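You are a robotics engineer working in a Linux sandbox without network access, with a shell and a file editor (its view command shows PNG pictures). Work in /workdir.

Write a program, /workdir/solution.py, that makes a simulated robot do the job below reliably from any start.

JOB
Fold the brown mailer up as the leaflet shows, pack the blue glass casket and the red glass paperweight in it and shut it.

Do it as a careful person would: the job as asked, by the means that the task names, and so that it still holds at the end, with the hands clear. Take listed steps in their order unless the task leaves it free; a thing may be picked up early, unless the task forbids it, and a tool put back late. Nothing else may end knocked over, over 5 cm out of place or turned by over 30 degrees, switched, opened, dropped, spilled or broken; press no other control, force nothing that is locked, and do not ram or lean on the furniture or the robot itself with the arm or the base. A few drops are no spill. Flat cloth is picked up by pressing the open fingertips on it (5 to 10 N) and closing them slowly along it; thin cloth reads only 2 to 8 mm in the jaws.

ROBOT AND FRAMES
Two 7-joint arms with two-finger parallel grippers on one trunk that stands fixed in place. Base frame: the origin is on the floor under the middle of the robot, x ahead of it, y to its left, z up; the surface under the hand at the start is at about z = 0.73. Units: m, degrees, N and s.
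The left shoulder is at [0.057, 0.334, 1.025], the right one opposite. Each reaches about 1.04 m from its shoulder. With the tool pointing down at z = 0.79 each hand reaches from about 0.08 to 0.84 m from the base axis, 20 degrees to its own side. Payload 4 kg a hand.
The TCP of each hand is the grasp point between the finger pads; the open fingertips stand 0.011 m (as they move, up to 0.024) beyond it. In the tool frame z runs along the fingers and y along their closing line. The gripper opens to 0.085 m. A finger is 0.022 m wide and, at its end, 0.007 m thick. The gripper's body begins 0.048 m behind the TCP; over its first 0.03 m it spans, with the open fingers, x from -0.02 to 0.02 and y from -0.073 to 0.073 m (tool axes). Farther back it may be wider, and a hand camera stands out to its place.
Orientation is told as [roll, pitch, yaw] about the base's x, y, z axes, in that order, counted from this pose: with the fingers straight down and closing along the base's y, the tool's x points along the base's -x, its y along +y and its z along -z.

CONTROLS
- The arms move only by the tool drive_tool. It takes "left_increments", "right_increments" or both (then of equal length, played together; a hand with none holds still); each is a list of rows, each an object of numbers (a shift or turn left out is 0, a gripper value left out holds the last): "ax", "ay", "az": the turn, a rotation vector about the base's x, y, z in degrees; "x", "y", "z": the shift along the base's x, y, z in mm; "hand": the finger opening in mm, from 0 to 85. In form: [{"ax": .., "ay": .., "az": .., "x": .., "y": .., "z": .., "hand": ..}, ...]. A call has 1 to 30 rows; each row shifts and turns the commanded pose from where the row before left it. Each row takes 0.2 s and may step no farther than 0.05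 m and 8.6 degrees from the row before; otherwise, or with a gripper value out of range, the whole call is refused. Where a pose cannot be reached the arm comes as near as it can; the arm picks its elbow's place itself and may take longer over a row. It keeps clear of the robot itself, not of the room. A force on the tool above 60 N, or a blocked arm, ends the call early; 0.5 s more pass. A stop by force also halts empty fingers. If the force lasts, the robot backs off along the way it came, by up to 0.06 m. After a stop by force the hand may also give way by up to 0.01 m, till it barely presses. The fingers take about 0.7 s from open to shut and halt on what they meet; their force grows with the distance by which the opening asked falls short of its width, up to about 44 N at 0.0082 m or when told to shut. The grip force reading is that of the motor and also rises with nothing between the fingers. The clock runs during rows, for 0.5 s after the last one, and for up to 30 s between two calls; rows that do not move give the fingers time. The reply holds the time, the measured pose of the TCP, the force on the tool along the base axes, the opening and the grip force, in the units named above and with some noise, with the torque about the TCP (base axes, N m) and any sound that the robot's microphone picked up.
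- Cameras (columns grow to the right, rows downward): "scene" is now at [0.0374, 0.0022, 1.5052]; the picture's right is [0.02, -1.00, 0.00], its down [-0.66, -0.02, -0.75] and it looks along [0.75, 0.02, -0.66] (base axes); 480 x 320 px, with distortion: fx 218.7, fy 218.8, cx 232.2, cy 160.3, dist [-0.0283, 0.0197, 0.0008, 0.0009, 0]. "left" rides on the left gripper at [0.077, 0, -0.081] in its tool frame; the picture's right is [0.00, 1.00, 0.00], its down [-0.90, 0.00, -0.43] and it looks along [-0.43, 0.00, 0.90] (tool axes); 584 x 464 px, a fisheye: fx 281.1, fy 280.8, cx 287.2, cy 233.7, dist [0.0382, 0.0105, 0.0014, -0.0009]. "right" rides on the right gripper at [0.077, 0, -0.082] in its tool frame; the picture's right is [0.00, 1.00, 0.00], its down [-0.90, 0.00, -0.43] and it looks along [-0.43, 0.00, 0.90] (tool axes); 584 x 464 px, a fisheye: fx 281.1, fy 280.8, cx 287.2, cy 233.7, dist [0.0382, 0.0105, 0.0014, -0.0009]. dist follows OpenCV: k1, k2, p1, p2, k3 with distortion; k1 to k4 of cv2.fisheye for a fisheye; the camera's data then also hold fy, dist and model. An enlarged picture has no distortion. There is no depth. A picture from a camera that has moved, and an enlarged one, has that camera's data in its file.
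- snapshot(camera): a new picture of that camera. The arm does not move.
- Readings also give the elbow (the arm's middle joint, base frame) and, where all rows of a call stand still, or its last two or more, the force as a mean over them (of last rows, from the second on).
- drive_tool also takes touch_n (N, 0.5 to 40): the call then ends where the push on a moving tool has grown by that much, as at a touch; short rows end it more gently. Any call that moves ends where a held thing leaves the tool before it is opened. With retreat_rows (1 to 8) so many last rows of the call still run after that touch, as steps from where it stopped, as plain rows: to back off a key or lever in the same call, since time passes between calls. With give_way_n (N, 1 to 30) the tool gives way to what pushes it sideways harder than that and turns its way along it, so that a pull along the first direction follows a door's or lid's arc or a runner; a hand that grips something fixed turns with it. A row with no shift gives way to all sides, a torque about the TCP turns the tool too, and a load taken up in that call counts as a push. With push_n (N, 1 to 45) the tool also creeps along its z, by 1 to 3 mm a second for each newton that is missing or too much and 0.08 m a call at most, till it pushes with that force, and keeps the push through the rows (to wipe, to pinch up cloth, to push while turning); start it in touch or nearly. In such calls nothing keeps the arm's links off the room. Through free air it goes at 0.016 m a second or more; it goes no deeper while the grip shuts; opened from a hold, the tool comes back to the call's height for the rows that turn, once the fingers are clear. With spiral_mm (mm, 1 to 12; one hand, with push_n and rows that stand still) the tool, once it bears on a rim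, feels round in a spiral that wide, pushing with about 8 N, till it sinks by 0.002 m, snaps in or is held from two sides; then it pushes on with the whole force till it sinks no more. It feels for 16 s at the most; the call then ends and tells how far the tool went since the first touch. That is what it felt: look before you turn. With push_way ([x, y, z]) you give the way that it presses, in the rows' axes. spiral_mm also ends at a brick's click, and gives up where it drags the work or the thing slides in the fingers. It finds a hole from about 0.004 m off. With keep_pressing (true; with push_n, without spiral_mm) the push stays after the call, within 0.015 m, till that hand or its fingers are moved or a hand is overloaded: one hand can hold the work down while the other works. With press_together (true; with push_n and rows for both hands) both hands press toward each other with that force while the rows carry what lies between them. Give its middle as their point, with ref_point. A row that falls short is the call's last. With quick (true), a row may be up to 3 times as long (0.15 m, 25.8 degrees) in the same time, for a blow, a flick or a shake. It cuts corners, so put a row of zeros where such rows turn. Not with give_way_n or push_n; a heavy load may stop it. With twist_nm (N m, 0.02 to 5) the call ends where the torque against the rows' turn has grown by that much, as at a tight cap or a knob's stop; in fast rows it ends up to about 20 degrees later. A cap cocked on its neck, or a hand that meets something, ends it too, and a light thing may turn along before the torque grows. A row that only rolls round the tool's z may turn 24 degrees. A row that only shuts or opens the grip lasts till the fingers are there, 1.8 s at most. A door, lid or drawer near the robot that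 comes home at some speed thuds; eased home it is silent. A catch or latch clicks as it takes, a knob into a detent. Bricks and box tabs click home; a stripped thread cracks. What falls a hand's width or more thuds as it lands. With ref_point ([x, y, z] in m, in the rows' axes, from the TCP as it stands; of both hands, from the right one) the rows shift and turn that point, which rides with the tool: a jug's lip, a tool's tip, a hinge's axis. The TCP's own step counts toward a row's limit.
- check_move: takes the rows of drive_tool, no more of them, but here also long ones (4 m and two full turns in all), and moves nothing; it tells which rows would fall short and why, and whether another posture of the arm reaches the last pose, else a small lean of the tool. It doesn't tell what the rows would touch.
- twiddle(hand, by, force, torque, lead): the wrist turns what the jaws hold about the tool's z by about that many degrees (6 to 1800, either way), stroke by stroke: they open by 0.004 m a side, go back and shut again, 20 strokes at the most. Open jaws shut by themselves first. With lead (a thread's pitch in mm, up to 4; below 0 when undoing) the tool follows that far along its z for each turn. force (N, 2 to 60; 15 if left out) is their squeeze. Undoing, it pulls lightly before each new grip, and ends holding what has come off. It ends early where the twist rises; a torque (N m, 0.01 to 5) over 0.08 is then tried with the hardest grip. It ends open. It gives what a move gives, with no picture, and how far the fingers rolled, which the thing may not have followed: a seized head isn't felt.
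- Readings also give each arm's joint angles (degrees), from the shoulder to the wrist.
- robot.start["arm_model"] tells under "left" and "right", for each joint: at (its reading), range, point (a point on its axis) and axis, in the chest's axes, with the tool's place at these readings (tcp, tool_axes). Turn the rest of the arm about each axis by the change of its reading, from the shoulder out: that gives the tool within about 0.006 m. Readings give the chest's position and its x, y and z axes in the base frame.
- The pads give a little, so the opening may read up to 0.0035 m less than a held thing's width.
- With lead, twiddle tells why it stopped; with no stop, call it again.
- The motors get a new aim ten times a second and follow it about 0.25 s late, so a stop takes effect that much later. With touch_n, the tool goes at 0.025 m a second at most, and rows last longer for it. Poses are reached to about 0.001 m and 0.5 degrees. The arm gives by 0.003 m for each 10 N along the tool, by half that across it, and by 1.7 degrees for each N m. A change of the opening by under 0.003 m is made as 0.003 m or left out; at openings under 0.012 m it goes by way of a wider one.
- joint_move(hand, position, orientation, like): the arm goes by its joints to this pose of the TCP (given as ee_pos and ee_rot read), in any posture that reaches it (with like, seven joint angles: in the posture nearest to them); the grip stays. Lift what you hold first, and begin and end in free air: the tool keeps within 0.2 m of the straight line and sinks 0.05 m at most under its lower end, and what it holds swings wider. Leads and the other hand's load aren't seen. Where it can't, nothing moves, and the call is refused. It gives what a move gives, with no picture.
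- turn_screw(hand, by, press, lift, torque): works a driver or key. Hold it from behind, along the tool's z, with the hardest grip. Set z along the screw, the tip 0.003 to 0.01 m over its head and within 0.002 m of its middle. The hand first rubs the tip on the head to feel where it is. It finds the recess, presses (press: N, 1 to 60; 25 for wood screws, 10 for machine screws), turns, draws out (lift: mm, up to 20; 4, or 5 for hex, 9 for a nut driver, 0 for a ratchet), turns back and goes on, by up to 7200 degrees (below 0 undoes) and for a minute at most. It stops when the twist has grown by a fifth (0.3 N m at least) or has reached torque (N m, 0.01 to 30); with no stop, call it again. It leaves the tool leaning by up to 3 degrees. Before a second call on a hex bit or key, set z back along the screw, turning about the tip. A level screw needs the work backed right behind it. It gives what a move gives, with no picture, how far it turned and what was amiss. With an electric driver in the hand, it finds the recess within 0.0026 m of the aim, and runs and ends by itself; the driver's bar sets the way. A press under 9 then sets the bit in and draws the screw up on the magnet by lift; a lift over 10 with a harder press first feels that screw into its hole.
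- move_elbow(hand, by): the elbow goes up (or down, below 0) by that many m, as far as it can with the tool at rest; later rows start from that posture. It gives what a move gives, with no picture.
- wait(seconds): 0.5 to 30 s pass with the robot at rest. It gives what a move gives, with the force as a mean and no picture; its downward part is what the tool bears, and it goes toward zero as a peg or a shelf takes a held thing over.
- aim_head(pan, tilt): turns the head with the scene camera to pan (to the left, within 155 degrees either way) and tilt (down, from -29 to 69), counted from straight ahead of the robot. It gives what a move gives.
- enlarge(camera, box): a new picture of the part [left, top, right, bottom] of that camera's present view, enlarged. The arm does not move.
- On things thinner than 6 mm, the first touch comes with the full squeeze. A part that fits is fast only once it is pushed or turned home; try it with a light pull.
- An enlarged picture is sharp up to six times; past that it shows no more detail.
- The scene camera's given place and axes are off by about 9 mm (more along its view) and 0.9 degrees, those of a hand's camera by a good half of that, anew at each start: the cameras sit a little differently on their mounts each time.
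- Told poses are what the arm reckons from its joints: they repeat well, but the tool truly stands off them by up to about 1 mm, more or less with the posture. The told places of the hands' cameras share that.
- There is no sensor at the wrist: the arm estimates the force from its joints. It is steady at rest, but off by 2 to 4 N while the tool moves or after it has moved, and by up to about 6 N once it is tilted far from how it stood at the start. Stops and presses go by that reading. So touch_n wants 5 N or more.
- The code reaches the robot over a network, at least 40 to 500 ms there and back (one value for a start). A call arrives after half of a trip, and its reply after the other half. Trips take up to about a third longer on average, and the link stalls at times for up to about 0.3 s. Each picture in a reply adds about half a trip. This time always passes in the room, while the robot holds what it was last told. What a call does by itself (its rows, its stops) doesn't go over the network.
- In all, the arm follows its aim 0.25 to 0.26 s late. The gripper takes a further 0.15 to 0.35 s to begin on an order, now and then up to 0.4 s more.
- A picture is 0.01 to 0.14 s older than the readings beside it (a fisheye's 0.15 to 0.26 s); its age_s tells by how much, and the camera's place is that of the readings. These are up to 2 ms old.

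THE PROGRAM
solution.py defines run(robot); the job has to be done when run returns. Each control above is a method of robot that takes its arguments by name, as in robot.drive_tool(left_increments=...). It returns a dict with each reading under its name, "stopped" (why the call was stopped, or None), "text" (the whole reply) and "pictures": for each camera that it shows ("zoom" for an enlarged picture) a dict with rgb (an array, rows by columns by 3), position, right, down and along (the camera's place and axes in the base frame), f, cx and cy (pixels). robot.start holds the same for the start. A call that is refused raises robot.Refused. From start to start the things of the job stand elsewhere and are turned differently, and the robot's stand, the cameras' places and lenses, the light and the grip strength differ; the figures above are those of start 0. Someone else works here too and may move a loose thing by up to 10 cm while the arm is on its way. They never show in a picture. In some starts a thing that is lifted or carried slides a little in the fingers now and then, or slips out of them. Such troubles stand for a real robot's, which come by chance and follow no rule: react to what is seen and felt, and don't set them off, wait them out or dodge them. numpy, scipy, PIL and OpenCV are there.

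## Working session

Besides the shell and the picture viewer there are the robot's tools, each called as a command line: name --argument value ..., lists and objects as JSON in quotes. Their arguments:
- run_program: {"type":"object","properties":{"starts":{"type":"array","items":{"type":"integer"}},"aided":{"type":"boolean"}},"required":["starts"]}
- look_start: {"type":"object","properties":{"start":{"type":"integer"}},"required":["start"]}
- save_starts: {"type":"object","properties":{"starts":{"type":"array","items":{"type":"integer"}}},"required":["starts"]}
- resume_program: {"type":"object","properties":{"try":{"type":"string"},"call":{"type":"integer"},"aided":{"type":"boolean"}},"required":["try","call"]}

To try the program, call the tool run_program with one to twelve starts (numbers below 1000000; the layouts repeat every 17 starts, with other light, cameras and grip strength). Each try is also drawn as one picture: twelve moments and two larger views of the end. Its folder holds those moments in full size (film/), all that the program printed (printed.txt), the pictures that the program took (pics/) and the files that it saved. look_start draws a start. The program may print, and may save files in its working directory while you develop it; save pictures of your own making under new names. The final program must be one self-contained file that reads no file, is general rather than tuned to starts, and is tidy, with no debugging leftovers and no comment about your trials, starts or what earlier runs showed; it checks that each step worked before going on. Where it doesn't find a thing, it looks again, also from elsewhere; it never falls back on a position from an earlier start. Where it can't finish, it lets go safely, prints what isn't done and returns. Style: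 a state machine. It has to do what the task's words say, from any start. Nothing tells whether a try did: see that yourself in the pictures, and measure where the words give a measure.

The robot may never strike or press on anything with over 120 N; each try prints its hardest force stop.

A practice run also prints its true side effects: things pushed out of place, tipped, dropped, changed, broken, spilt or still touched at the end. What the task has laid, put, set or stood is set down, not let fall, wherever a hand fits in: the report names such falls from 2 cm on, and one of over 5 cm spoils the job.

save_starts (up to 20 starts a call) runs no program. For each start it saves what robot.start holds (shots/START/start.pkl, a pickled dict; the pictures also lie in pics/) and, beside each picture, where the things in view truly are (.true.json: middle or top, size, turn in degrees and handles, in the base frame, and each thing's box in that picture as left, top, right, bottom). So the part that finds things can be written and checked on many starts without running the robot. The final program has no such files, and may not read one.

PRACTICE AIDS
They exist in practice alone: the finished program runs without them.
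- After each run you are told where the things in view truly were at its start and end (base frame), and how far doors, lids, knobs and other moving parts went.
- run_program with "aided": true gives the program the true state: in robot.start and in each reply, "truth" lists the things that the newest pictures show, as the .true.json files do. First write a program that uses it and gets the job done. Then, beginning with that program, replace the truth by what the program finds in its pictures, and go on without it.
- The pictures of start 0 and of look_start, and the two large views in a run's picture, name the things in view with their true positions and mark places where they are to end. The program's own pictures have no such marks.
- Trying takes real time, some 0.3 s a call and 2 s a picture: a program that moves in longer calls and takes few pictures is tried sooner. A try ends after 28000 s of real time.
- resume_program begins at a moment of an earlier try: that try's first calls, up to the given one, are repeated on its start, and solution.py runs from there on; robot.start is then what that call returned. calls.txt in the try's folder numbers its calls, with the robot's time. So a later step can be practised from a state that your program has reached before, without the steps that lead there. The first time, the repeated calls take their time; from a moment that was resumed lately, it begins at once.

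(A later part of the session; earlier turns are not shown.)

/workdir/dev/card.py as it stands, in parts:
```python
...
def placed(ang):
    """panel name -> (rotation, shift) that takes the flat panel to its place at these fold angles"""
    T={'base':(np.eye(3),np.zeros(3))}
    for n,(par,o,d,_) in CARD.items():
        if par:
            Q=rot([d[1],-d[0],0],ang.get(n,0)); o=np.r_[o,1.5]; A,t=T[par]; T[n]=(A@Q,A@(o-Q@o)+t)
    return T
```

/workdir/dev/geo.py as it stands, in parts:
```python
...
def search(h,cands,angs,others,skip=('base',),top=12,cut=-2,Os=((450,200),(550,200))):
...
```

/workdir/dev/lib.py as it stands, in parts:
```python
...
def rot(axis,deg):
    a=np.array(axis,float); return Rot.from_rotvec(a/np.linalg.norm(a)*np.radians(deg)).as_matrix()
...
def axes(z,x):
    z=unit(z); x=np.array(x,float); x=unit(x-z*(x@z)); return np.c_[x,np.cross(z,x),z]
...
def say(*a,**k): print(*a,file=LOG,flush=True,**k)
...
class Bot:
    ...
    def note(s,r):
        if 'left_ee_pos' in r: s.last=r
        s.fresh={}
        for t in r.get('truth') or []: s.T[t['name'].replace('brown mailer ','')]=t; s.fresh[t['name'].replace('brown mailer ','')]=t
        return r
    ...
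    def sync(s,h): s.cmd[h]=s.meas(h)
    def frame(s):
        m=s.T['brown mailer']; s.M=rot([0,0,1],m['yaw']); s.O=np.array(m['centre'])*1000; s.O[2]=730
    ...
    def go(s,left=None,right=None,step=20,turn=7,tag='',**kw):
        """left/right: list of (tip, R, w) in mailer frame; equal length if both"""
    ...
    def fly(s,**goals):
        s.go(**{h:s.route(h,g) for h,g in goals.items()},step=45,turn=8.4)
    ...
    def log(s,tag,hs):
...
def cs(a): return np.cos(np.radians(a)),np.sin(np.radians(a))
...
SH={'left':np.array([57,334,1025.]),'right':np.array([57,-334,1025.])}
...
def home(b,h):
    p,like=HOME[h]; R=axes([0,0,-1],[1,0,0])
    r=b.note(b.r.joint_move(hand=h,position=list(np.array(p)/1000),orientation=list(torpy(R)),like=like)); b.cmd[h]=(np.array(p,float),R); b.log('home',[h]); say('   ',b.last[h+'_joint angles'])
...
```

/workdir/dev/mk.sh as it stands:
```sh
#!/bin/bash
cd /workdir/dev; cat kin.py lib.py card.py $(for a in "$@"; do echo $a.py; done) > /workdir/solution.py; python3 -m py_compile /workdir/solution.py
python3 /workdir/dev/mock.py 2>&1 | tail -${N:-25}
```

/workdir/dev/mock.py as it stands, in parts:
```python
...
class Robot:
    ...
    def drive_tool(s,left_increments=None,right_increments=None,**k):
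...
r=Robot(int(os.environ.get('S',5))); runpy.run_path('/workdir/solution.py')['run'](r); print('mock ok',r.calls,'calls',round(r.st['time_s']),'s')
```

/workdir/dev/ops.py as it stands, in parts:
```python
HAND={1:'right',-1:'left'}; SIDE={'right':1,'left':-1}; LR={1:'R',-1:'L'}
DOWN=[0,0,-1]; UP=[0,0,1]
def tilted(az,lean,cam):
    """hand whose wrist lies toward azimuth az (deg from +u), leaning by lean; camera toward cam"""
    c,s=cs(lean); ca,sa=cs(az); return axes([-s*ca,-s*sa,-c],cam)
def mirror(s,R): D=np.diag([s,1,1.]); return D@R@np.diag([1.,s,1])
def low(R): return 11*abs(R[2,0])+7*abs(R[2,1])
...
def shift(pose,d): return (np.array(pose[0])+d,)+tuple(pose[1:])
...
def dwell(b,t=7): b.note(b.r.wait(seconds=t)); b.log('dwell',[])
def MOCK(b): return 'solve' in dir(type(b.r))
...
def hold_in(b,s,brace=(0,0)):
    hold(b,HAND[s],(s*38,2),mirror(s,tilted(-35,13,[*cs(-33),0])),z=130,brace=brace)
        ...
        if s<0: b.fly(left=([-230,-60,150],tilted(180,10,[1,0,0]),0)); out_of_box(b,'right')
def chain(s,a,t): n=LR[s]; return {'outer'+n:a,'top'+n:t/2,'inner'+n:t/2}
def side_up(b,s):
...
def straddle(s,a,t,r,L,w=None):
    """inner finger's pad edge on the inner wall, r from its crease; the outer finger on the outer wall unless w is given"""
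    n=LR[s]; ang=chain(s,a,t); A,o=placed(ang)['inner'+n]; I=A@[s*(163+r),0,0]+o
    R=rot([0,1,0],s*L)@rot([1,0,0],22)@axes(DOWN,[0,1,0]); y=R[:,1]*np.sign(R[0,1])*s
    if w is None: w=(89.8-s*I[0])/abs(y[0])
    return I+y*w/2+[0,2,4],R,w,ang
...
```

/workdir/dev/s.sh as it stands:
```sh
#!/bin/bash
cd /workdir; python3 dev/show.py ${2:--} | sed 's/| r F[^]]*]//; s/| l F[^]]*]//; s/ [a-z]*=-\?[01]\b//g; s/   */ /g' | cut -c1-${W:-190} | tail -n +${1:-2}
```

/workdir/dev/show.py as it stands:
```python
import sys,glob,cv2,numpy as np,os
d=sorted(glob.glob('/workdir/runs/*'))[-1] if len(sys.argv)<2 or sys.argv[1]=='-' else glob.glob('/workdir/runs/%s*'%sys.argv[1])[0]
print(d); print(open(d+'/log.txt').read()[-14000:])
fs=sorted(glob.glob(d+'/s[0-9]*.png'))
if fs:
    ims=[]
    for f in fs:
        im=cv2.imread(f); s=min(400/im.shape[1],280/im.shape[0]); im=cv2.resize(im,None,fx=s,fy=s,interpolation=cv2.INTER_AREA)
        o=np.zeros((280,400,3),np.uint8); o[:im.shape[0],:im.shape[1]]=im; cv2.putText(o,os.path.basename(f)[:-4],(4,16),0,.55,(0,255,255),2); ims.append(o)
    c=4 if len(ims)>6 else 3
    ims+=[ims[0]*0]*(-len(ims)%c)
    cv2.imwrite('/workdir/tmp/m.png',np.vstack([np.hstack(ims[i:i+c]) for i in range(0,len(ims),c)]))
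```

resume_program --try "032_start5" --call 148 --aided true

```text
start 5: the program ran to its end; ended at 423 s after 7 calls; force stops 0; side effects: post box is still touched; picture: runs/033_start5/film.png
truly, at the start (base frame, m): brown mailer middle [0.465, 0.213, 0.731], turned -93.0 degrees; blue glass casket middle [0.581, -0.246, 0.752], turned -134.0 degrees; brown mailer inside top [0.469, 0.213, 0.733], turned -93.0 degrees; red glass paperweight middle [0.513, -0.166, 0.75], turned 124.0 degrees; brown mailer left back ear middle [0.561, 0.318, 0.731], turned to 0.0 degrees (shut 90.0, open 0.0); brown mailer left wall top middle [0.475, 0.373, 0.731], turned to 0.0 degrees (shut 90.0, open 0.0); brown mailer left lid wing middle [0.65, 0.304, 0.731], turned to 0.0 degrees (shut 90.0, open 0.0); brown mailer left inner wall middle [0.477, 0.409, 0.731], turned to 0.0 degrees (shut 90.0, open 0.0); brown mailer left outer wall middle [0.473, 0.335, 0.731], turned to -0.0 degrees (shut 90.0, open 0.0); brown mailer back wall middle [0.556, 0.208, 0.731], turned to -0.0 degrees (shut 90.0, open 0.0); brown mailer lid middle [0.645, 0.202, 0.731], turned to -0.0 degrees (shut 90.0, open 0.0); brown mailer left front ear middle [0.383, 0.328, 0.731], turned to -0.0 degrees (shut 90.0, open 0.0); brown mailer tuck flap middle [0.729, 0.197, 0.731], turned to -0.0 degrees (shut 90.0, open 0.0); brown mailer right inner wall middle [0.454, 0.017, 0.731], turned to 0.0 degrees (shut 90.0, open 0.0); order board middle [0.552, -0.212, 0.735], turned -140.0 degrees; brown mailer front wall middle [0.375, 0.218, 0.731], turned to 0.0 degrees (shut 90.0, open 0.0)
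truly, at the end (base frame, m): brown mailer middle [0.452, 0.205, 0.731], turned -95.0 degrees; blue glass casket middle [0.581, -0.246, 0.752], turned -134.0 degrees; brown mailer inside top [0.456, 0.204, 0.733], turned -95.0 degrees; red glass paperweight middle [0.513, -0.166, 0.75], turned 124.0 degrees; brown mailer left front ear middle [0.426, 0.294, 0.767], turned to 86.6 degrees (shut 90.0, open 0.0); brown mailer left back ear middle [0.496, 0.288, 0.767], turned to 85.6 degrees (shut 90.0, open 0.0); brown mailer front wall middle [0.392, 0.21, 0.765], turned to 83.8 degrees (shut 90.0, open 0.0); brown mailer back wall middle [0.513, 0.199, 0.765], turned to 82.2 degrees (shut 90.0, open 0.0); brown mailer right inner wall middle [0.443, 0.104, 0.805], turned to 73.7 degrees (shut 90.0, open 0.0); brown mailer left outer wall middle [0.464, 0.327, 0.732], turned to 0.1 degrees (shut 90.0, open 0.0); brown mailer right wall top middle [0.44, 0.074, 0.788], turned to 30.4 degrees (shut 90.0, open 0.0); brown mailer right front ear middle [0.409, 0.121, 0.767], turned to 84.7 degrees (shut 90.0, open 0.0); brown mailer right lid wing middle [0.515, 0.096, 0.853], turned to 0.2 degrees (shut 90.0, open 0.0); brown mailer left wall top middle [0.467, 0.364, 0.732], turned to -0.0 degrees (shut 90.0, open 0.0); brown mailer lid middle [0.525, 0.198, 0.853], turned to 0.3 degrees (shut 90.0, open 0.0); brown mailer right outer wall middle [0.442, 0.096, 0.758], turned to 51.6 degrees (shut 90.0, open 0.0)
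truly, parts that move: brown mailer left back ear turns from 90 (shut) to 0 (open) degrees: 0 at the start, 0 to 85.7 on the way, 85.6 at the end; brown mailer left wall top turns from 90 (shut) to 0 (open) degrees: 0 at the start, 0 to 0 on the way, -0 at the end; brown mailer left lid wing turns from 90 (shut) to 0 (open) degrees: 0 at the start, 0 to 32.7 on the way, 32.6 at the end; brown mailer left inner wall turns from 90 (shut) to 0 (open) degrees: 0 at the start, 0 to 0 on the way, -0 at the end; brown mailer left outer wall turns from 90 (shut) to 0 (open) degrees: -0 at the start, -0 to 0.1 on the way, 0.1 at the end; brown mailer back wall turns from 90 (shut) to 0 (open) degrees: -0 at the start, -0 to 92.4 on the way, 82.2 at the end; brown mailer lid turns from 90 (shut) to 0 (open) degrees: -0 at the start, -0 to 0.3 on the way, 0.3 at the end; brown mailer left front ear turns from 90 (shut) to 0 (open) degrees: -0 at the start, -0 to 86.7 on the way, 86.6 at the end
```

```bash
cd /workdir; W=230 dev/s.sh 1 | sed 's/M\[.*//; s/llw=[0-9]*//; s/lbe=8.//; s/lfe=8.//'
```

```text
/workdir/runs/033_start5
t170 t=414 | r tip[80.5 2.7 43.3] F[-3.4 -1.7 3. ] bw=82 fw=84   rbe=90 rfe=90 riw=129 row=90 rwt=32 
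shut t=416 | r tip[83.9 3. 41.7] F[-3.1 -1. 0.1] bw=82 fw=84   rbe=90 rfe=90 riw=124 row=90 rwt=50 
w 0.0115
dwell t=419 bw=82 fw=84   rbe=90 rfe=90 riw=120 row=90 rwt=59 
 bw=82 fw=84   rbe=90 rfe=90 riw=120 row=90 rwt=59 
open t=423 | r tip[ 84.8 -30.7 125.2] F[-0. -0.8 1.8] bw=82 fw=84    rfe=85 riw=74 rwt=30 
 bw=82 fw=84   rfe=85 riw=74 row=52 rwt=30 
```

View /workdir/tmp/m.png

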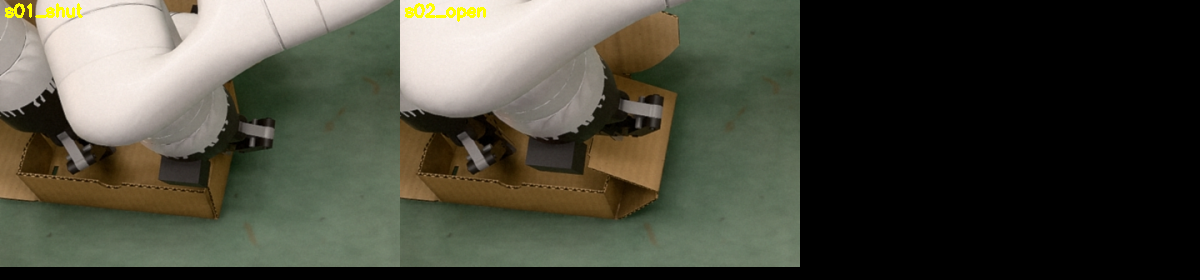

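```bash
cd /workdir/dev; python3 - <<'E'
s=open('ops.py').read()
s=s.replace("def chain(s,a,t): n=LR[s]; return {'outer'+n:a,'top'+n:t/2,'inner'+n:t/2}","def chain(s,a,t): n=LR[s]; t,i=t if np.ndim(t) else (t/2,t/2); return {'outer'+n:a,'top'+n:t,'inner'+n:i}")
open('ops.py','w').write(s)
E
cat > e15.py <<'E'
def run(robot):
    b=Bot(robot); b.frame(); s=1; h='right'; P=lambda a,t,r,L,w=None:straddle(s,a,t,r,L,w)
    if MOCK(b):
        for k in SH: home(b,k)
        hold_in(b,-1)
    b.ang={'back':82,'front':84,'wingL':8,**{k+n:86 for k in('bear','fear') for n in 'LR'},**chain(1,52,32)}
    p=shift(P(45,28,45,30,64),[s*12,0,0]); b.fly(**{h:shift(p,[s*30,0,20])[:3]})
    b.go(**{h:[p[:3]]+[shift(P(a,t,45,30,64),[s*6,0,0]) for a,t in((55,35),(65,44),(78,50))]+[P(90,(18,40),45,30,64)]},step=10,tag='over')
    b.go(**{h:[P(90,(22,38),25,30,50),P(90,(30,36),10,25,40)]},step=6,tag='slide')
    for t,L in(((55,38),20),((80,42),12),((100,46),10)):
        p=P(90,t,10,L,None if t[0]>60 else 26); b.go(**{h:[p,p]},step=6,tag='t%d'%t[0])
    for d in(3,6):
        q=shift(p,[0,0,-d]); b.go(**{h:[q,q]},step=6,tag='d%d'%d)
    dwell(b,4)
    for t,r,L in(((90,55),18,10),((90,65),26,8),((90,75),32,4)):
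        p=P(90,t,r,L); b.go(**{h:[p,p]},step=6,tag='i%d'%t[1])
    p=P(90,180,32,0); b.go(**{h:[(p[0],p[1],0)]*6},step=6,tag='shut'); say('w',b.last[h+'_gripper_width']); dwell(b,2)
    b.go(**{h:[(p[0],p[1],26)]*4+[(p[0]-p[1][:,2]*90,p[1],26)]},step=20,tag='open')
E
./mk.sh ops e15; grep -n ' 39[56]\.' ../runs/032*/calls.txt
```

```text
CLEAR fly  L:bearL/link=3@0
CLEAR go over L:bearL/link=3@0
CLEAR go slide L:bearL/link=3@0
CLEAR go t55 L:bearL/link=3@0
CLEAR go t80 L:bearL/link=3@0
CLEAR go t100 L:bearL/link=3@0
CLEAR go d3 L:bearL/link=3@0
CLEAR go d6 L:bearL/link=3@0
CLEAR go i55 L:bearL/link=3@0
CLEAR go i65 L:bearL/link=3@0
CLEAR go i75 r:outerR/link=2@0 r:topR/link=2@0 L:bearL/link=3@0
CLEAR go shut r:innerR/link=-8@0 r:fearR/fing=-5@0 L:bearL/link=3@0
CLEAR go open r:innerR/link=-12@0 L:bearL/link=3@0
mock ok 21 calls 32 s
141:141 396.5 s drive_tool
```

resume_program --try "032_start5" --call 141 --aided true

```text
start 5: the program ran to its end; ended at 431 s after 16 calls; force stops 0; side effects: post box is still touched; picture: runs/034_start5/film.png
truly, at the start (base frame, m): brown mailer middle [0.465, 0.213, 0.731], turned -93.0 degrees; blue glass casket middle [0.581, -0.246, 0.752], turned -134.0 degrees; brown mailer inside top [0.469, 0.213, 0.733], turned -93.0 degrees; red glass paperweight middle [0.513, -0.166, 0.75], turned 124.0 degrees; brown mailer left back ear middle [0.561, 0.318, 0.731], turned to 0.0 degrees (shut 90.0, open 0.0); brown mailer left wall top middle [0.475, 0.373, 0.731], turned to 0.0 degrees (shut 90.0, open 0.0); brown mailer left lid wing middle [0.65, 0.304, 0.731], turned to 0.0 degrees (shut 90.0, open 0.0); brown mailer left inner wall middle [0.477, 0.409, 0.731], turned to 0.0 degrees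 (shut 90.0, open 0.0); brown mailer left outer wall middle [0.473, 0.335, 0.731], turned to -0.0 degrees (shut 90.0, open 0.0); brown mailer back wall middle [0.556, 0.208, 0.731], turned to -0.0 degrees (shut 90.0, open 0.0); brown mailer lid middle [0.645, 0.202, 0.731], turned to -0.0 degrees (shut 90.0, open 0.0); brown mailer left front ear middle [0.383, 0.328, 0.731], turned to -0.0 degrees (shut 90.0, open 0.0); brown mailer tuck flap middle [0.729, 0.197, 0.731], turned to -0.0 degrees (shut 90.0, open 0.0); brown mailer right inner wall middle [0.454, 0.017, 0.731], turned to 0.0 degrees (shut 90.0, open 0.0); order board middle [0.552, -0.212, 0.735], turned -140.0 degrees; brown mailer front wall middle [0.375, 0.218, 0.731], turned to 0.0 degrees (shut 90.0, open 0.0)
truly, at the end (base frame, m): brown mailer middle [0.452, 0.205, 0.731], turned -96.0 degrees; blue glass casket middle [0.581, -0.246, 0.752], turned -134.0 degrees; brown mailer inside top [0.456, 0.204, 0.733], turned -96.0 degrees; red glass paperweight middle [0.513, -0.166, 0.75], turned 124.0 degrees; brown mailer left front ear middle [0.426, 0.294, 0.767], turned to 86.6 degrees (shut 90.0, open 0.0); brown mailer left back ear middle [0.497, 0.287, 0.767], turned to 85.6 degrees (shut 90.0, open 0.0); brown mailer front wall middle [0.392, 0.21, 0.765], turned to 83.7 degrees (shut 90.0, open 0.0); brown mailer back wall middle [0.513, 0.199, 0.765], turned to 81.8 degrees (shut 90.0, open 0.0); brown mailer right inner wall middle [0.442, 0.104, 0.804], turned to 76.7 degrees (shut 90.0, open 0.0); brown mailer left outer wall middle [0.464, 0.326, 0.732], turned to 0.1 degrees (shut 90.0, open 0.0); brown mailer right wall top middle [0.44, 0.074, 0.788], turned to 29.2 degrees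 (shut 90.0, open 0.0); brown mailer right front ear middle [0.409, 0.121, 0.767], turned to 84.7 degrees (shut 90.0, open 0.0); brown mailer right lid wing middle [0.516, 0.096, 0.853], turned to 0.2 degrees (shut 90.0, open 0.0); brown mailer left wall top middle [0.468, 0.364, 0.732], turned to -0.0 degrees (shut 90.0, open 0.0); brown mailer lid middle [0.526, 0.197, 0.853], turned to 0.3 degrees (shut 90.0, open 0.0); brown mailer right outer wall middle [0.442, 0.095, 0.758], turned to 51.4 degrees (shut 90.0, open 0.0)
truly, parts that move: brown mailer left back ear turns from 90 (shut) to 0 (open) degrees: 0 at the start, 0 to 85.7 on the way, 85.6 at the end; brown mailer left wall top turns from 90 (shut) to 0 (open) degrees: 0 at the start, 0 to 0 on the way, -0 at the end; brown mailer left lid wing turns from 90 (shut) to 0 (open) degrees: 0 at the start, 0 to 32.7 on the way, 32.6 at the end; brown mailer left inner wall turns from 90 (shut) to 0 (open) degrees: 0 at the start, 0 to 0 on the way, -0 at the end; brown mailer left outer wall turns from 90 (shut) to 0 (open) degrees: -0 at the start, -0 to 0.1 on the way, 0.1 at the end; brown mailer back wall turns from 90 (shut) to 0 (open) degrees: -0 at the start, -0 to 92.4 on the way, 81.8 at the end; brown mailer lid turns from 90 (shut) to 0 (open) degrees: -0 at the start, -0 to 0.3 on the way, 0.3 at the end; brown mailer left front ear turns from 90 (shut) to 0 (open) degrees: -0 at the start, -0 to 86.7 on the way, 86.6 at the end
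```

```bash
cd /workdir; cat > dev/l.sh <<'E'
#!/bin/bash
# l.sh firstline 'regex of angle keys to drop' [run]
cd /workdir; W=400 dev/s.sh ${1:-2} $3 | sed -E "s/M\[.*//; s/ (${2:-zzz})=-?[0-9]*//g; s/  +/ /g" | cut -c1-${WW:-200}
E
chmod +x dev/l.sh; dev/l.sh 2 'llw|lbe|lfe|rbe|rfe'
```

```text
over t=405 | r tip[77.3 3. 88.6] F[-0.4 -2. 2.2] bw=82 fw=84 riw=40 row=90 rwt=18 
slide t=406 | r tip[94.7 2.8 78.5] F[-0.5 -0.7 5.2] bw=82 fw=84 riw=46 row=88 rwt=22 
t55 t=408 | r tip[84.8 3. 75.8] F[ 0.2 -2.4 5.1] bw=82 fw=84 riw=59 row=89 rwt=29 
t80 t=410 | r tip[81. 2.9 71.1] F[ 1.5 -1.6 5.1] bw=82 fw=84 riw=88 row=90 rwt=28 
t100 t=411 | r tip[83.7 2.7 64.8] F[ 0.9 -0.4 4.1] bw=82 fw=84 riw=116 row=88 rwt=24 
d3 t=412 | r tip[82.6 2.6 62.5] F[ 0.5 -0.5 5.3] bw=82 fw=84 riw=122 row=90 rwt=24 
left tool d6
d6 t=415 | r tip[82.4 2.8 59.3] F[ 0.8 -1.4 4.8] bw=82 fw=84 riw=127 row=90 rwt=24 
dwell t=420 bw=82 fw=84 riw=127 row=90 rwt=24 
i55 t=421 | r tip[80. 2.3 58.4] F[ 0.9 -0. 2.7] bw=82 fw=84 riw=119 row=90 rwt=21 
i65 t=422 | r tip[79.6 2.1 50.1] F[ 0. -2.4 3.6] bw=82 fw=84 riw=127 row=90 rwt=23 
i75 t=424 | r tip[80.2 1.7 44.8] F[-0.5 -1.2 5.5] bw=82 fw=84 riw=128 row=90 rwt=30 
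shut t=426 | r tip[83.4 1.8 41.6] F[-5. -1.5 2.3] bw=82 fw=84 riw=125 row=90 rwt=48 
w 0.0125
dwell t=428 bw=82 fw=84 riw=121 row=90 rwt=59 
open t=431 | r tip[ 85.6 -31.8 125.1] F[ 1.6 -3. 0.7] bw=82 fw=84 riw=77 rwt=29 
```

```bash
cd /workdir/dev; cat > t1.py <<'E'
exec(open('geo.py').read())
ang={'back':83,'front':85,'wingL':8,**{k+n:90 for k in('bear','fear') for n in 'LR'},**chain(1,90,(60,120))}
for v0,fl in((0,22),(-15,22),(-15,32)):
  c=[]
  for v in (30,40):
   for az in (150,165,180,195):
    for L in (25,35,45):
     for ca in (-90,-45,0,45,90,135,180):
      R=tilted(az,L,[*cs(ca),0]); c.append(((v,az,L,ca),(np.array([83,v,76+low(R)]),R,0)))
  R=rot([1,0,0],fl)@axes(DOWN,[0,1,0]); print(v0,fl)
  search('left',c,[ang],[(np.array([84.,v0+2,42]),R,10)],skip=('topR','innerR','outerR'),top=5,cut=0)
E
python3 t1.py
```

```text
0 22
((40, 195, 45, -90), (0, 'lid', 'con'), 0) [-105, -121]
((30, 195, 45, -90), (10, 'lid', 'con'), -9) [-103, -120]
((30, 195, 45, -45), (12, 'bearR', 'fing'), -11) [144, 131]
((40, 195, 45, -45), (2, 'lid', 'con'), -13) [142, 130]
((30, 195, 35, -90), (8, 'lid', 'con'), -14) [-119, -134]
-15 22
((30, 195, 45, -90), (10, 'lid', 'con'), 0) [-103, -120]
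((40, 195, 45, -90), (0, 'lid', 'con'), 0) [-105, -121]
((40, 195, 45, -45), (2, 'lid', 'con'), -8) [142, 130]
((30, 195, 45, -45), (12, 'bearR', 'fing'), -10) [144, 131]
((30, 195, 35, -90), (8, 'lid', 'con'), -14) [-119, -134]
-15 32
((30, 195, 45, -90), (10, 'lid', 'con'), 1) [-103, -120]
((40, 195, 45, -90), (0, 'lid', 'con'), 1) [-105, -121]
((40, 195, 45, -45), (2, 'lid', 'con'), -1) [142, 130]
((30, 195, 45, -45), (12, 'bearR', 'fing'), -4) [144, 131]
((30, 195, 35, -45), (9, 'lid', 'link'), -7) [128, 122]
```

```bash
cd /workdir/dev; cat > e15.py <<'E'
def run(robot):
    b=Bot(robot); b.frame(); s=1; h='right'; P=lambda a,t,r,L,w=None:straddle(s,a,t,r,L,w)
    if MOCK(b):
        for k in SH: home(b,k)
        hold_in(b,-1)
    b.ang={'back':82,'front':84,'wingL':8,**{k+n:86 for k in('bear','fear') for n in 'LR'},**chain(1,90,(25,60))}
    Q=lambda u,z,L:([s*u,0,z],mirror(s,rot([1,0,0],8)@tilted(0,L,[1,0,0])),0)
    b.go(**{h:[Q(55,86,10),Q(84,81,0)]},step=8,tag='slide')
    d=b.M@[-s*1.2,0,0]
    for rows in([{'x':0}]*6,[{'x':d[0],'y':d[1]}]*5,[{'x':d[0],'y':d[1]}]*5+[{'x':0}]*15):
        b.note(b.r.drive_tool(**{h+'_increments':rows},push_n=24,push_way=DOWN)); b.sync(h); b.log('rub',[h])
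    b.go(**{h:[Q(80,85,0),Q(95,125,0),Q(120,150,0)]},step=15,tag='off'); b.ang.update(chain(s,52,(55,35)))
    p=P(60,(55,35),45,25,70); b.fly(**{h:shift(p,[s*15,0,40])[:3]})
    b.go(**{h:[shift(p,[s*5,0,12]),P(75,(60,35),42,25,66),P(90,(70,40),40,22)]},step=10,tag='over')
    for t,r,L in(((80,50),38,16),((85,62),35,10),((88,75),32,4)):
        p=P(90,t,r,L); b.go(**{h:[p,p]},step=6,tag='i%d'%t[1])
    p=P(90,180,32,0); b.go(**{h:[(p[0],p[1],0)]*6},step=6,tag='shut'); say('w',b.last[h+'_gripper_width']); dwell(b,2)
    b.go(**{h:[(p[0],p[1],26)]*4+[(p[0]-p[1][:,2]*90,p[1],26)]},step=20,tag='open')
E
./mk.sh ops e15 | grep -v 'go [a-z0-9]* L:bearL/link=3@0$'; grep -n ' 38[78]\.' ../runs/032*/calls.txt
```

```text
CLEAR fly  L:bearL/link=3@0
CLEAR go i75 r:outerR/link=2@0 r:topR/link=2@0 L:bearL/link=3@0
CLEAR go shut r:innerR/link=-11@0 r:fearR/fing=-5@0 r:innerR/body=-5@0 L:bearL/link=3@0
CLEAR go open r:innerR/link=-8@0 r:innerR/body=-5@0 r:innerR/fing=-5@0 L:bearL/link=3@0
mock ok 21 calls 50 s
139:139 387.6 s drive_tool
```

resume_program --try "032_start5" --call 139 --aided true

```text
start 5: the program ran to its end; ended at 420 s after 15 calls; force stops 0; side effects: post box is still touched; post box right inner is still touched; picture: runs/035_start5/film.png
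truly, at the start (base frame, m): brown mailer middle [0.465, 0.213, 0.731], turned -93.0 degrees; blue glass casket middle [0.581, -0.246, 0.752], turned -134.0 degrees; brown mailer inside top [0.469, 0.213, 0.733], turned -93.0 degrees; red glass paperweight middle [0.513, -0.166, 0.75], turned 124.0 degrees; brown mailer left back ear middle [0.561, 0.318, 0.731], turned to 0.0 degrees (shut 90.0, open 0.0); brown mailer left wall top middle [0.475, 0.373, 0.731], turned to 0.0 degrees (shut 90.0, open 0.0); brown mailer left lid wing middle [0.65, 0.304, 0.731], turned to 0.0 degrees (shut 90.0, open 0.0); brown mailer left inner wall middle [0.477, 0.409, 0.731], turned to 0.0 degrees (shut 90.0, open 0.0); brown mailer left outer wall middle [0.473, 0.335, 0.731], turned to -0.0 degrees (shut 90.0, open 0.0); brown mailer back wall middle [0.556, 0.208, 0.731], turned to -0.0 degrees (shut 90.0, open 0.0); brown mailer lid middle [0.645, 0.202, 0.731], turned to -0.0 degrees (shut 90.0, open 0.0); brown mailer left front ear middle [0.383, 0.328, 0.731], turned to -0.0 degrees (shut 90.0, open 0.0); brown mailer tuck flap middle [0.729, 0.197, 0.731], turned to -0.0 degrees (shut 90.0, open 0.0); brown mailer right inner wall middle [0.454, 0.017, 0.731], turned to 0.0 degrees (shut 90.0, open 0.0); order board middle [0.552, -0.212, 0.735], turned -140.0 degrees; brown mailer front wall middle [0.375, 0.218, 0.731], turned to 0.0 degrees (shut 90.0, open 0.0)
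truly, at the end (base frame, m): brown mailer middle [0.45, 0.206, 0.731], turned -96.0 degrees; blue glass casket middle [0.581, -0.246, 0.752], turned -134.0 degrees; brown mailer inside top [0.454, 0.206, 0.733], turned -96.0 degrees; red glass paperweight middle [0.513, -0.166, 0.75], turned 124.0 degrees; brown mailer left front ear middle [0.425, 0.296, 0.767], turned to 86.5 degrees (shut 90.0, open 0.0); brown mailer left back ear middle [0.496, 0.288, 0.767], turned to 85.4 degrees (shut 90.0, open 0.0); brown mailer right inner wall middle [0.438, 0.094, 0.825], turned to 51.1 degrees (shut 90.0, open 0.0); brown mailer front wall middle [0.39, 0.213, 0.765], turned to 83.3 degrees (shut 90.0, open 0.0); brown mailer back wall middle [0.511, 0.199, 0.765], turned to 81.6 degrees (shut 90.0, open 0.0); brown mailer left outer wall middle [0.464, 0.328, 0.732], turned to 0.0 degrees (shut 90.0, open 0.0); brown mailer right wall top middle [0.436, 0.08, 0.792], turned to 8.7 degrees (shut 90.0, open 0.0); brown mailer right front ear middle [0.405, 0.123, 0.767], turned to 84.7 degrees (shut 90.0, open 0.0); brown mailer right lid wing middle [0.512, 0.096, 0.853], turned to 0.2 degrees (shut 90.0, open 0.0); brown mailer left wall top middle [0.468, 0.365, 0.732], turned to -0.0 degrees (shut 90.0, open 0.0); brown mailer right outer wall middle [0.438, 0.1, 0.76], turned to 57.3 degrees (shut 90.0, open 0.0); brown mailer lid middle [0.524, 0.198, 0.853], turned to 0.3 degrees (shut 90.0, open 0.0)
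truly, parts that move: brown mailer left back ear turns from 90 (shut) to 0 (open) degrees: 0 at the start, 0 to 85.7 on the way, 85.4 at the end; brown mailer left wall top turns from 90 (shut) to 0 (open) degrees: 0 at the start, 0 to 0 on the way, -0 at the end; brown mailer left lid wing turns from 90 (shut) to 0 (open) degrees: 0 at the start, 0 to 32.7 on the way, 32.6 at the end; brown mailer left inner wall turns from 90 (shut) to 0 (open) degrees: 0 at the start, 0 to 0 on the way, -0 at the end; brown mailer left outer wall turns from 90 (shut) to 0 (open) degrees: -0 at the start, -0 to 0.1 on the way, 0 at the end; brown mailer back wall turns from 90 (shut) to 0 (open) degrees: -0 at the start, -0 to 92.4 on the way, 81.6 at the end; brown mailer lid turns from 90 (shut) to 0 (open) degrees: -0 at the start, -0 to 0.3 on the way, 0.3 at the end; brown mailer left front ear turns from 90 (shut) to 0 (open) degrees: -0 at the start, -0 to 86.7 on the way, 86.5 at the end
```

```bash
cd /workdir; dev/l.sh 2 'llw|lbe|lfe|rbe|rfe'
```

```text
slide t=390 | r tip[84.4 -0.1 81.6] F[ 0.3 -0.7 2. ] bw=82 fw=84 riw=78 row=67 rwt=22 
rub t=392 | r tip[83.3 -0. 71.1] F[ 3. -2.6 23.6] bw=82 fw=84 riw=93 row=67 rwt=22 
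rub t=393 | r tip[76.3 -0.2 71.2] F[ 2.3 -1.9 23.9] bw=83 fw=84 riw=93 row=73 rwt=22 
rub t=398 | r tip[68.8 -0.2 70.8] F[-0.3 -2.2 23.2] bw=87 fw=84 riw=93 row=79 rwt=22 
off t=400 | r tip[123.8 0.4 135.1] F[ 0.7 -0.4 0.6] ERR[ 3.6 0.6 -14.9] bw=83 fw=84 riw=54 rwt=10 
over t=407 | r tip[76.9 2.8 52.3] F[ 8.9 1.4 13.2] ERR[ 6.7 4. -9.3] bw=83 fw=84 riw=74 row=60 rwt=6 
i50 t=408 | r tip[79.8 2.5 44.3] F[ 7.3 2. 10.6] ERR[ 6.2 4.4 -10.9] bw=83 fw=84 riw=80 row=58 rwt=11 
i62 t=410 | r tip[82.9 2.6 40.3] F[4.1 2.7 5.8] ERR[ 5.3 4.9 -13.2] bw=83 fw=84 riw=82 row=57 rwt=14 
i75 t=411 | r tip[85.8 1.4 37.1] F[0.3 3.8 1.4] ERR[ 4.5 3.9 -16.5] bw=83 fw=84 riw=86 row=58 rwt=14 
shut t=413 | r tip[89.5 1.4 35. ] F[-0.1 3.1 1.5] ERR[ 4.4 3.8 -17.2] bw=83 fw=84 riw=89 row=57 rwt=15 
w 0.0806
dwell t=415 bw=83 fw=84 riw=89 row=57 rwt=15 
left tool open
left tool open
open t=420 | r tip[ 85.1 -31.2 125.4] F[ 0.7 -1.3 0.8] bw=82 fw=83 riw=51 row=57 rwt=9 
```

```bash
cd /workdir/dev; cat >> ops.py <<'E'
def ridge(s,a,t,L,deep):
    ang=chain(s,a,(t,27)); A,o=placed(ang)['inner'+LR[s]]; R=mirror(s,rot([1,0,0],8)@tilted(0,L,[1,0,0]))
    return A@[s*163,0,0]+o+R[:,2]*deep+R[:,0]*2,R,0,ang
def crown(b,s):
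    h=HAND[s]; b.fly(**{h:ridge(s,52,10,60,-30)[:3]})
    b.go(**{h:[ridge(s,52,10,60,-6),ridge(s,70,10,58,0),ridge(s,90,12,55,0)]},step=8,tag='ridge')
    for t,L,d in((30,45,7),(50,32,11),(70,18,13),(90,3,14)): b.go(**{h:[ridge(s,90,t,L,d)]*2},step=4,turn=4,tag='top%d'%t)
    dwell(b,5); p=ridge(s,90,90,3,0)
    b.go(**{h:[p[:3],shift(p,[s*8,0,25])[:3],shift(p,[s*35,0,75])[:3]]},step=15,tag='off'); b.ang.update(chain(s,52,(55,30)))
E
cat > e15.py <<'E'
def run(robot):
    b=Bot(robot); b.frame(); s=1; h='right'; P=lambda a,t,r,L,w=None:straddle(s,a,t,r,L,w)
    if MOCK(b):
        for k in SH: home(b,k)
        hold_in(b,-1)
    b.ang={'back':82,'front':84,'wingL':8,**{k+n:86 for k in('bear','fear') for n in 'LR'},**chain(1,52,(10,25))}
    crown(b,s)
    p=P(60,(55,35),45,25,70); b.fly(**{h:shift(p,[s*15,0,40])[:3]})
    b.go(**{h:[shift(p,[s*5,0,12]),P(75,(60,35),42,25,66),P(90,(70,40),40,22)]},step=10,tag='over')
    for t,r,L in(((80,50),38,16),((85,62),35,10),((88,75),32,4)):
        p=P(90,t,r,L); b.go(**{h:[p,p]},step=6,tag='i%d'%t[1])
    p=P(90,180,32,0); b.go(**{h:[(p[0],p[1],0)]*6},step=6,tag='shut'); say('w',b.last[h+'_gripper_width']); dwell(b,2)
    b.go(**{h:[(p[0],p[1],26)]*4+[(p[0]-p[1][:,2]*90,p[1],26)]},step=20,tag='open')
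E
./mk.sh ops e15 | sed 's/ L:bearL.link=3@0//' | grep =
```

```text
CLEAR crown top30 r:innerR/fing=-6@0 r:topR/fing=-6@0 r:outerR/fing=-5@0
CLEAR crown top50 r:innerR/fing=-6@0 r:outerR/fing=-6@0 r:topR/fing=-6@0
CLEAR crown top70 r:innerR/fing=-7@0 r:outerR/fing=-6@0 r:topR/fing=-6@0
CLEAR crown top90 r:innerR/fing=-7@0 r:outerR/fing=-7@0 r:topR/fing=-7@0
CLEAR go i75 r:outerR/link=2@0 r:topR/link=2@0
CLEAR go shut r:innerR/link=-12@0 r:innerR/body=-9@0 r:fearR/fing=-5@0
CLEAR go open r:innerR/body=-10@0 r:innerR/link=-10@0 r:innerR/fing=-4@0
```

resume_program --try "032_start5" --call 141 --aided true

```text
start 5: the program ran to its end; ended at 435 s after 17 calls; force stops 0; side effects: post box is still touched; picture: runs/036_start5/film.png
truly, at the start (base frame, m): brown mailer middle [0.465, 0.213, 0.731], turned -93.0 degrees; blue glass casket middle [0.581, -0.246, 0.752], turned -134.0 degrees; brown mailer inside top [0.469, 0.213, 0.733], turned -93.0 degrees; red glass paperweight middle [0.513, -0.166, 0.75], turned 124.0 degrees; brown mailer left back ear middle [0.561, 0.318, 0.731], turned to 0.0 degrees (shut 90.0, open 0.0); brown mailer left wall top middle [0.475, 0.373, 0.731], turned to 0.0 degrees (shut 90.0, open 0.0); brown mailer left lid wing middle [0.65, 0.304, 0.731], turned to 0.0 degrees (shut 90.0, open 0.0); brown mailer left inner wall middle [0.477, 0.409, 0.731], turned to 0.0 degrees (shut 90.0, open 0.0); brown mailer left outer wall middle [0.473, 0.335, 0.731], turned to -0.0 degrees (shut 90.0, open 0.0); brown mailer back wall middle [0.556, 0.208, 0.731], turned to -0.0 degrees (shut 90.0, open 0.0); brown mailer lid middle [0.645, 0.202, 0.731], turned to -0.0 degrees (shut 90.0, open 0.0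); brown mailer left front ear middle [0.383, 0.328, 0.731], turned to -0.0 degrees (shut 90.0, open 0.0); brown mailer tuck flap middle [0.729, 0.197, 0.731], turned to -0.0 degrees (shut 90.0, open 0.0); brown mailer right inner wall middle [0.454, 0.017, 0.731], turned to 0.0 degrees (shut 90.0, open 0.0); order board middle [0.552, -0.212, 0.735], turned -140.0 degrees; brown mailer front wall middle [0.375, 0.218, 0.731], turned to 0.0 degrees (shut 90.0, open 0.0)
truly, at the end (base frame, m): brown mailer middle [0.449, 0.204, 0.731], turned -97.0 degrees; blue glass casket middle [0.581, -0.246, 0.752], turned -134.0 degrees; brown mailer inside top [0.453, 0.204, 0.733], turned -97.0 degrees; red glass paperweight middle [0.513, -0.166, 0.75], turned 124.0 degrees; brown mailer left front ear middle [0.424, 0.294, 0.767], turned to 86.6 degrees (shut 90.0, open 0.0); brown mailer left back ear middle [0.497, 0.286, 0.768], turned to 85.5 degrees (shut 90.0, open 0.0); brown mailer right inner wall middle [0.436, 0.098, 0.818], turned to 37.3 degrees (shut 90.0, open 0.0); brown mailer front wall middle [0.389, 0.212, 0.765], turned to 82.5 degrees (shut 90.0, open 0.0); brown mailer back wall middle [0.511, 0.197, 0.765], turned to 79.7 degrees (shut 90.0, open 0.0); brown mailer left outer wall middle [0.464, 0.326, 0.732], turned to 0.2 degrees (shut 90.0, open 0.0); brown mailer right wall top middle [0.433, 0.077, 0.79], turned to 39.6 degrees (shut 90.0, open 0.0); brown mailer right front ear middle [0.403, 0.122, 0.767], turned to 84.7 degrees (shut 90.0, open 0.0); brown mailer right lid wing middle [0.514, 0.093, 0.852], turned to 0.2 degrees (shut 90.0, open 0.0); brown mailer left wall top middle [0.469, 0.363, 0.732], turned to -0.0 degrees (shut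 90.0, open 0.0); brown mailer right outer wall middle [0.436, 0.096, 0.759], turned to 53.5 degrees (shut 90.0, open 0.0); brown mailer lid middle [0.527, 0.195, 0.853], turned to 0.3 degrees (shut 90.0, open 0.0)
truly, parts that move: brown mailer left back ear turns from 90 (shut) to 0 (open) degrees: 0 at the start, 0 to 85.6 on the way, 85.5 at the end; brown mailer left wall top turns from 90 (shut) to 0 (open) degrees: 0 at the start, 0 to 0 on the way, -0 at the end; brown mailer left lid wing turns from 90 (shut) to 0 (open) degrees: 0 at the start, 0 to 32.7 on the way, 32.6 at the end; brown mailer left inner wall turns from 90 (shut) to 0 (open) degrees: 0 at the start, 0 to 0 on the way, 0 at the end; brown mailer left outer wall turns from 90 (shut) to 0 (open) degrees: -0 at the start, -0 to 0.2 on the way, 0.2 at the end; brown mailer back wall turns from 90 (shut) to 0 (open) degrees: -0 at the start, -0 to 82.2 on the way, 79.7 at the end; brown mailer lid turns from 90 (shut) to 0 (open) degrees: -0 at the start, -0 to 0.3 on the way, 0.3 at the end; brown mailer left front ear turns from 90 (shut) to 0 (open) degrees: -0 at the start, -0 to 86.6 on the way, 86.6 at the end
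```

```bash
cd /workdir; dev/l.sh 2 'llw|lbe|lfe|rbe|rfe'
```

```text
ridge t=402 | r tip[89.3 -0.2 75.8] F[ 0.3 -2.3 0. ] bw=82 fw=84 riw=25 row=90 rwt=10 
top30 t=403 | r tip[84.3 -0.3 74.5] F[ 6.4 -3.6 8.2] ERR[ 2.1 -1.1 4.2] bw=82 fw=83 riw=25 row=93 rwt=21 
top50 t=405 | r tip[80. -0.3 72.9] F[ 7.6 -4.7 14.4] ERR[ 0.8 -1.6 7.8] bw=81 fw=83 riw=25 row=94 rwt=50 
top70 t=407 | r tip[78.9 -0.1 71.5] F[ 6.3 -6.1 18.4] ERR[-0.7 -1.9 11. ] bw=81 fw=83 riw=25 row=94 rwt=68 
top90 t=409 | r tip[79.2 -0. 71. ] F[ 4.1 -6.2 20.7] ERR[-2.8 -2. 14.1] bw=81 fw=83 riw=15 row=94 rwt=76 
dwell t=414 bw=81 fw=83 riw=14 row=94 rwt=77 
off t=416 | r tip[117.5 -0.3 145.9] F[-0.1 0.3 0. ] bw=80 fw=83 riw=23 rwt=44 
over t=423 | r tip[71.9 2.7 64.2] F[ 9. 1. 12.] ERR[2.6 3. 4.9] bw=80 fw=83 riw=35 row=73 rwt=37 
i50 t=425 | r tip[72.7 2.5 57.6] F[ 4.3 1.2 10.1] ERR[-0.2 3.3 5.2] bw=80 fw=83 riw=42 row=71 rwt=40 
i62 t=426 | r tip[77.2 2.3 52.6] F[4.8 3.6 4.2] bw=80 fw=83 riw=50 row=68 rwt=42 
i75 t=427 | r tip[80.3 1.1 48.4] F[0.1 1.6 1.1] bw=80 fw=83 riw=60 row=67 rwt=38 
shut t=429 | r tip[84.1 0.5 46.2] F[0.2 1.4 1.9] bw=80 fw=83 riw=70 row=66 rwt=33 
w 0.0704
dwell t=432 bw=80 fw=83 riw=74 row=66 rwt=29 
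left tool open
open t=435 | r tip[ 85.6 -31.5 125. ] F[ 1.6 -2. 0.6] bw=80 fw=82 riw=37 row=54 rwt=40 
```

```bash
cd /workdir/dev; cat > e15.py <<'E'
def run(robot):
    b=Bot(robot); b.frame(); s=1; h='right'; P=lambda a,t,r,L,w=None:straddle(s,a,t,r,L,w)
    if MOCK(b):
        for k in SH: home(b,k)
        hold_in(b,-1)
    b.ang={'back':82,'front':84,'wingL':8,**{k+n:86 for k in('bear','fear') for n in 'LR'},**chain(1,52,(44,23))}
    p=shift(P(50,(35,15),45,30,64),[s*8,0,0]); b.fly(**{h:shift(p,[s*25,0,20])[:3]})
    b.go(**{h:[p[:3]]+[shift(P(a,t,45,30,64),[s*4,0,0]) for a,t in((60,(42,22)),(70,(46,25)),(80,(50,28)))]+[P(90,(55,32),45,30,64)]},step=10,tag='over')
    for t,r,L in(((65,40),43,25),((72,48),41,20),((78,57),38,15),((82,66),35,10),((85,75),33,6),((88,82),32,3)):
        p=P(90,t,r,L); b.go(**{h:[p,p]},step=6,tag='i%d'%t[1])
    p=P(90,180,32,0); b.go(**{h:[(p[0],p[1],0)]*6},step=6,tag='shut'); say('w',b.last[h+'_gripper_width']); dwell(b,2)
    b.go(**{h:[(p[0],p[1],26)]*4+[(p[0]-p[1][:,2]*90,p[1],26)]},step=20,tag='open')
E
./mk.sh ops e15 | sed 's/ L:bearL.link=3@0//' | grep =;  grep -n ' 41[56]\.' ../runs/036*/calls.txt
```

```text
CLEAR go i82 r:outerR/link=1@0 r:topR/link=1@0
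CLEAR go shut r:innerR/body=-20@0 r:innerR/link=-16@0 r:fearR/fing=-5@0
CLEAR go open r:innerR/body=-20@0 r:innerR/link=-17@0
149:149 416.4 s drive_tool
```

resume_program --try "036_start5" --call 149 --aided true

```text
start 5: the program ran to its end; ended at 444 s after 13 calls; force stops 0; side effects: post box is still touched; picture: runs/037_start5/film.png
truly, at the start (base frame, m): brown mailer middle [0.465, 0.213, 0.731], turned -93.0 degrees; blue glass casket middle [0.581, -0.246, 0.752], turned -134.0 degrees; brown mailer inside top [0.469, 0.213, 0.733], turned -93.0 degrees; red glass paperweight middle [0.513, -0.166, 0.75], turned 124.0 degrees; brown mailer left back ear middle [0.561, 0.318, 0.731], turned to 0.0 degrees (shut 90.0, open 0.0); brown mailer left wall top middle [0.475, 0.373, 0.731], turned to 0.0 degrees (shut 90.0, open 0.0); brown mailer left lid wing middle [0.65, 0.304, 0.731], turned to 0.0 degrees (shut 90.0, open 0.0); brown mailer left inner wall middle [0.477, 0.409, 0.731], turned to 0.0 degrees (shut 90.0, open 0.0); brown mailer left outer wall middle [0.473, 0.335, 0.731], turned to -0.0 degrees (shut 90.0, open 0.0); brown mailer back wall middle [0.556, 0.208, 0.731], turned to -0.0 degrees (shut 90.0, open 0.0); brown mailer lid middle [0.645, 0.202, 0.731], turned to -0.0 degrees (shut 90.0, open 0.0); brown mailer left front ear middle [0.383, 0.328, 0.731], turned to -0.0 degrees (shut 90.0, open 0.0); brown mailer tuck flap middle [0.729, 0.197, 0.731], turned to -0.0 degrees (shut 90.0, open 0.0); brown mailer right inner wall middle [0.454, 0.017, 0.731], turned to 0.0 degrees (shut 90.0, open 0.0); order board middle [0.552, -0.212, 0.735], turned -140.0 degrees; brown mailer front wall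 middle [0.375, 0.218, 0.731], turned to 0.0 degrees (shut 90.0, open 0.0)
truly, at the end (base frame, m): brown mailer middle [0.452, 0.205, 0.731], turned -95.0 degrees; blue glass casket middle [0.581, -0.246, 0.752], turned -134.0 degrees; brown mailer inside top [0.456, 0.204, 0.733], turned -95.0 degrees; red glass paperweight middle [0.513, -0.166, 0.75], turned 124.0 degrees; brown mailer left front ear middle [0.425, 0.294, 0.767], turned to 86.6 degrees (shut 90.0, open 0.0); brown mailer left back ear middle [0.497, 0.288, 0.767], turned to 85.5 degrees (shut 90.0, open 0.0); brown mailer front wall middle [0.392, 0.211, 0.765], turned to 82.7 degrees (shut 90.0, open 0.0); brown mailer back wall middle [0.513, 0.199, 0.765], turned to 82.1 degrees (shut 90.0, open 0.0); brown mailer right inner wall middle [0.443, 0.11, 0.803], turned to 64.6 degrees (shut 90.0, open 0.0); brown mailer left outer wall middle [0.464, 0.327, 0.732], turned to 0.1 degrees (shut 90.0, open 0.0); brown mailer right wall top middle [0.44, 0.077, 0.79], turned to 44.3 degrees (shut 90.0, open 0.0); brown mailer right front ear middle [0.408, 0.121, 0.767], turned to 84.7 degrees (shut 90.0, open 0.0); brown mailer right lid wing middle [0.515, 0.096, 0.853], turned to 0.2 degrees (shut 90.0, open 0.0); brown mailer left wall top middle [0.467, 0.364, 0.732], turned to -0.0 degrees (shut 90.0, open 0.0); brown mailer lid middle [0.525, 0.198, 0.853], turned to 0.3 degrees (shut 90.0, open 0.0); brown mailer right outer wall middle [0.442, 0.097, 0.759], turned to 53.8 degrees (shut 90.0, open 0.0)
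truly, parts that move: brown mailer left back ear turns from 90 (shut) to 0 (open) degrees: 0 at the start, 0 to 85.6 on the way, 85.5 at the end; brown mailer left wall top turns from 90 (shut) to 0 (open) degrees: 0 at the start, 0 to 0 on the way, -0 at the end; brown mailer left lid wing turns from 90 (shut) to 0 (open) degrees: 0 at the start, 0 to 32.7 on the way, 32.6 at the end; brown mailer left inner wall turns from 90 (shut) to 0 (open) degrees: 0 at the start, 0 to 0 on the way, 0 at the end; brown mailer left outer wall turns from 90 (shut) to 0 (open) degrees: -0 at the start, -0 to 0.1 on the way, 0.1 at the end; brown mailer back wall turns from 90 (shut) to 0 (open) degrees: -0 at the start, -0 to 82.2 on the way, 82.1 at the end; brown mailer lid turns from 90 (shut) to 0 (open) degrees: -0 at the start, -0 to 0.3 on the way, 0.3 at the end; brown mailer left front ear turns from 90 (shut) to 0 (open) degrees: -0 at the start, -0 to 86.6 on the way, 86.6 at the end
```

```bash
cd /workdir; dev/l.sh 2 'llw|lbe|lfe|rbe|rfe'
```

```text
over t=425 | r tip[66.8 2.3 64.4] F[ 0.8 -2.3 1.6] bw=80 fw=83 riw=31 row=85 rwt=60 
i40 t=426 | r tip[65.8 2.3 54.5] F[ 1.2 -1.6 1.5] bw=80 fw=83 riw=37 row=90 rwt=66 
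i48 t=428 | r tip[68.7 1.6 48.4] F[ 0.1 -0.6 3.2] bw=81 fw=83 riw=44 row=88 rwt=74 
i57 t=429 | r tip[72.4 1.4 44.5] F[ 0.3 -1.6 3. ] bw=81 fw=83 riw=56 row=88 rwt=76 
left tool i66
i66 t=431 | r tip[76.5 1.4 42.6] F[ 1.8 -4.4 1.4] bw=81 fw=83 riw=73 row=88 rwt=74 
i75 t=433 | r tip[79.6 2.5 43.2] F[ 1. -0.3 3.8] bw=81 fw=83 riw=87 row=89 rwt=70 
left tool i82
i82 t=436 | r tip[82. 2.5 42.7] F[ 1.5 -1.5 4.4] bw=81 fw=83 riw=99 row=89 rwt=68 
shut t=438 | r tip[85. 2. 41.4] F[ 1. -1.9 1.2] bw=82 fw=83 riw=111 row=90 rwt=69 
w 0.0093
dwell t=441 bw=82 fw=83 riw=111 row=90 rwt=69 
open t=444 | r tip[ 84.3 -32.1 125.5] F[ 0.1 -2.5 1.5] bw=82 fw=83 riw=65 row=54 rwt=44 
```

```bash
cd /workdir; dev/l.sh 2 'llw' 030 | grep -E '^(to1[1-5]|dwell)'; grep -nE ' (15[5-9]|16[0-6]|18[0-9]|19[0-4])\.' runs/030*/calls.txt
```

```text
dwell t=47 
dwell t=87 bw=94 lid=3 
dwell t=127 bw=45 fw=85 
to115 t=154 | l tip[-56.5 38.8 56.8] F[-2.5 2.6 -0.9] bw=114 
to135 t=156 | l tip[-55.1 23.1 47. ] F[-1.7 1.7 1.9] bw=132 
to150 t=157 | l tip[-54.5 18.9 40.8] F[ 0.4 5.5 12.3] ERR[-0.1 4. 3.8] bw=139 lbe=-4 rbe=-4 
dwell t=165 bw=143 lbe=-14 rbe=-14 
to120 t=181 | l tip[ 30.3 -43.4 43.8] F[-2.9 -3.9 0.9] bw=82 fw=119 
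to147 t=183 | l tip[ 30.2 -27. 31.8] F[-1.9 -9.2 14.3] ERR[ 0.3 -2.8 3.8] bw=82 fw=140 lfe=-5 rfe=-5 
dwell t=190 bw=82 fw=144 lfe=-16 rfe=-16 
dwell t=232 bw=78 fw=84 lbe=146 lfe=-3 rfe=-3 
dwell t=252 bw=77 fw=79 lbe=86 lfe=148 rfe=-3 
dwell t=292 bw=75 fw=78 lbe=86 lfe=87 rbe=144 rfe=-3 
dwell t=313 bw=75 fw=79 lbe=86 lfe=87 rbe=84 rfe=145 
56:56 155.5 s drive_tool
57:57 157.1 s drive_tool
58:58 164.8 s wait
59:59 166.5 s drive_tool
65:65 180.9 s drive_tool
66:66 182.7 s drive_tool
67:67 190.4 s wait
68:68 193.6 s drive_tool
69:69 194.5 s drive_tool
```

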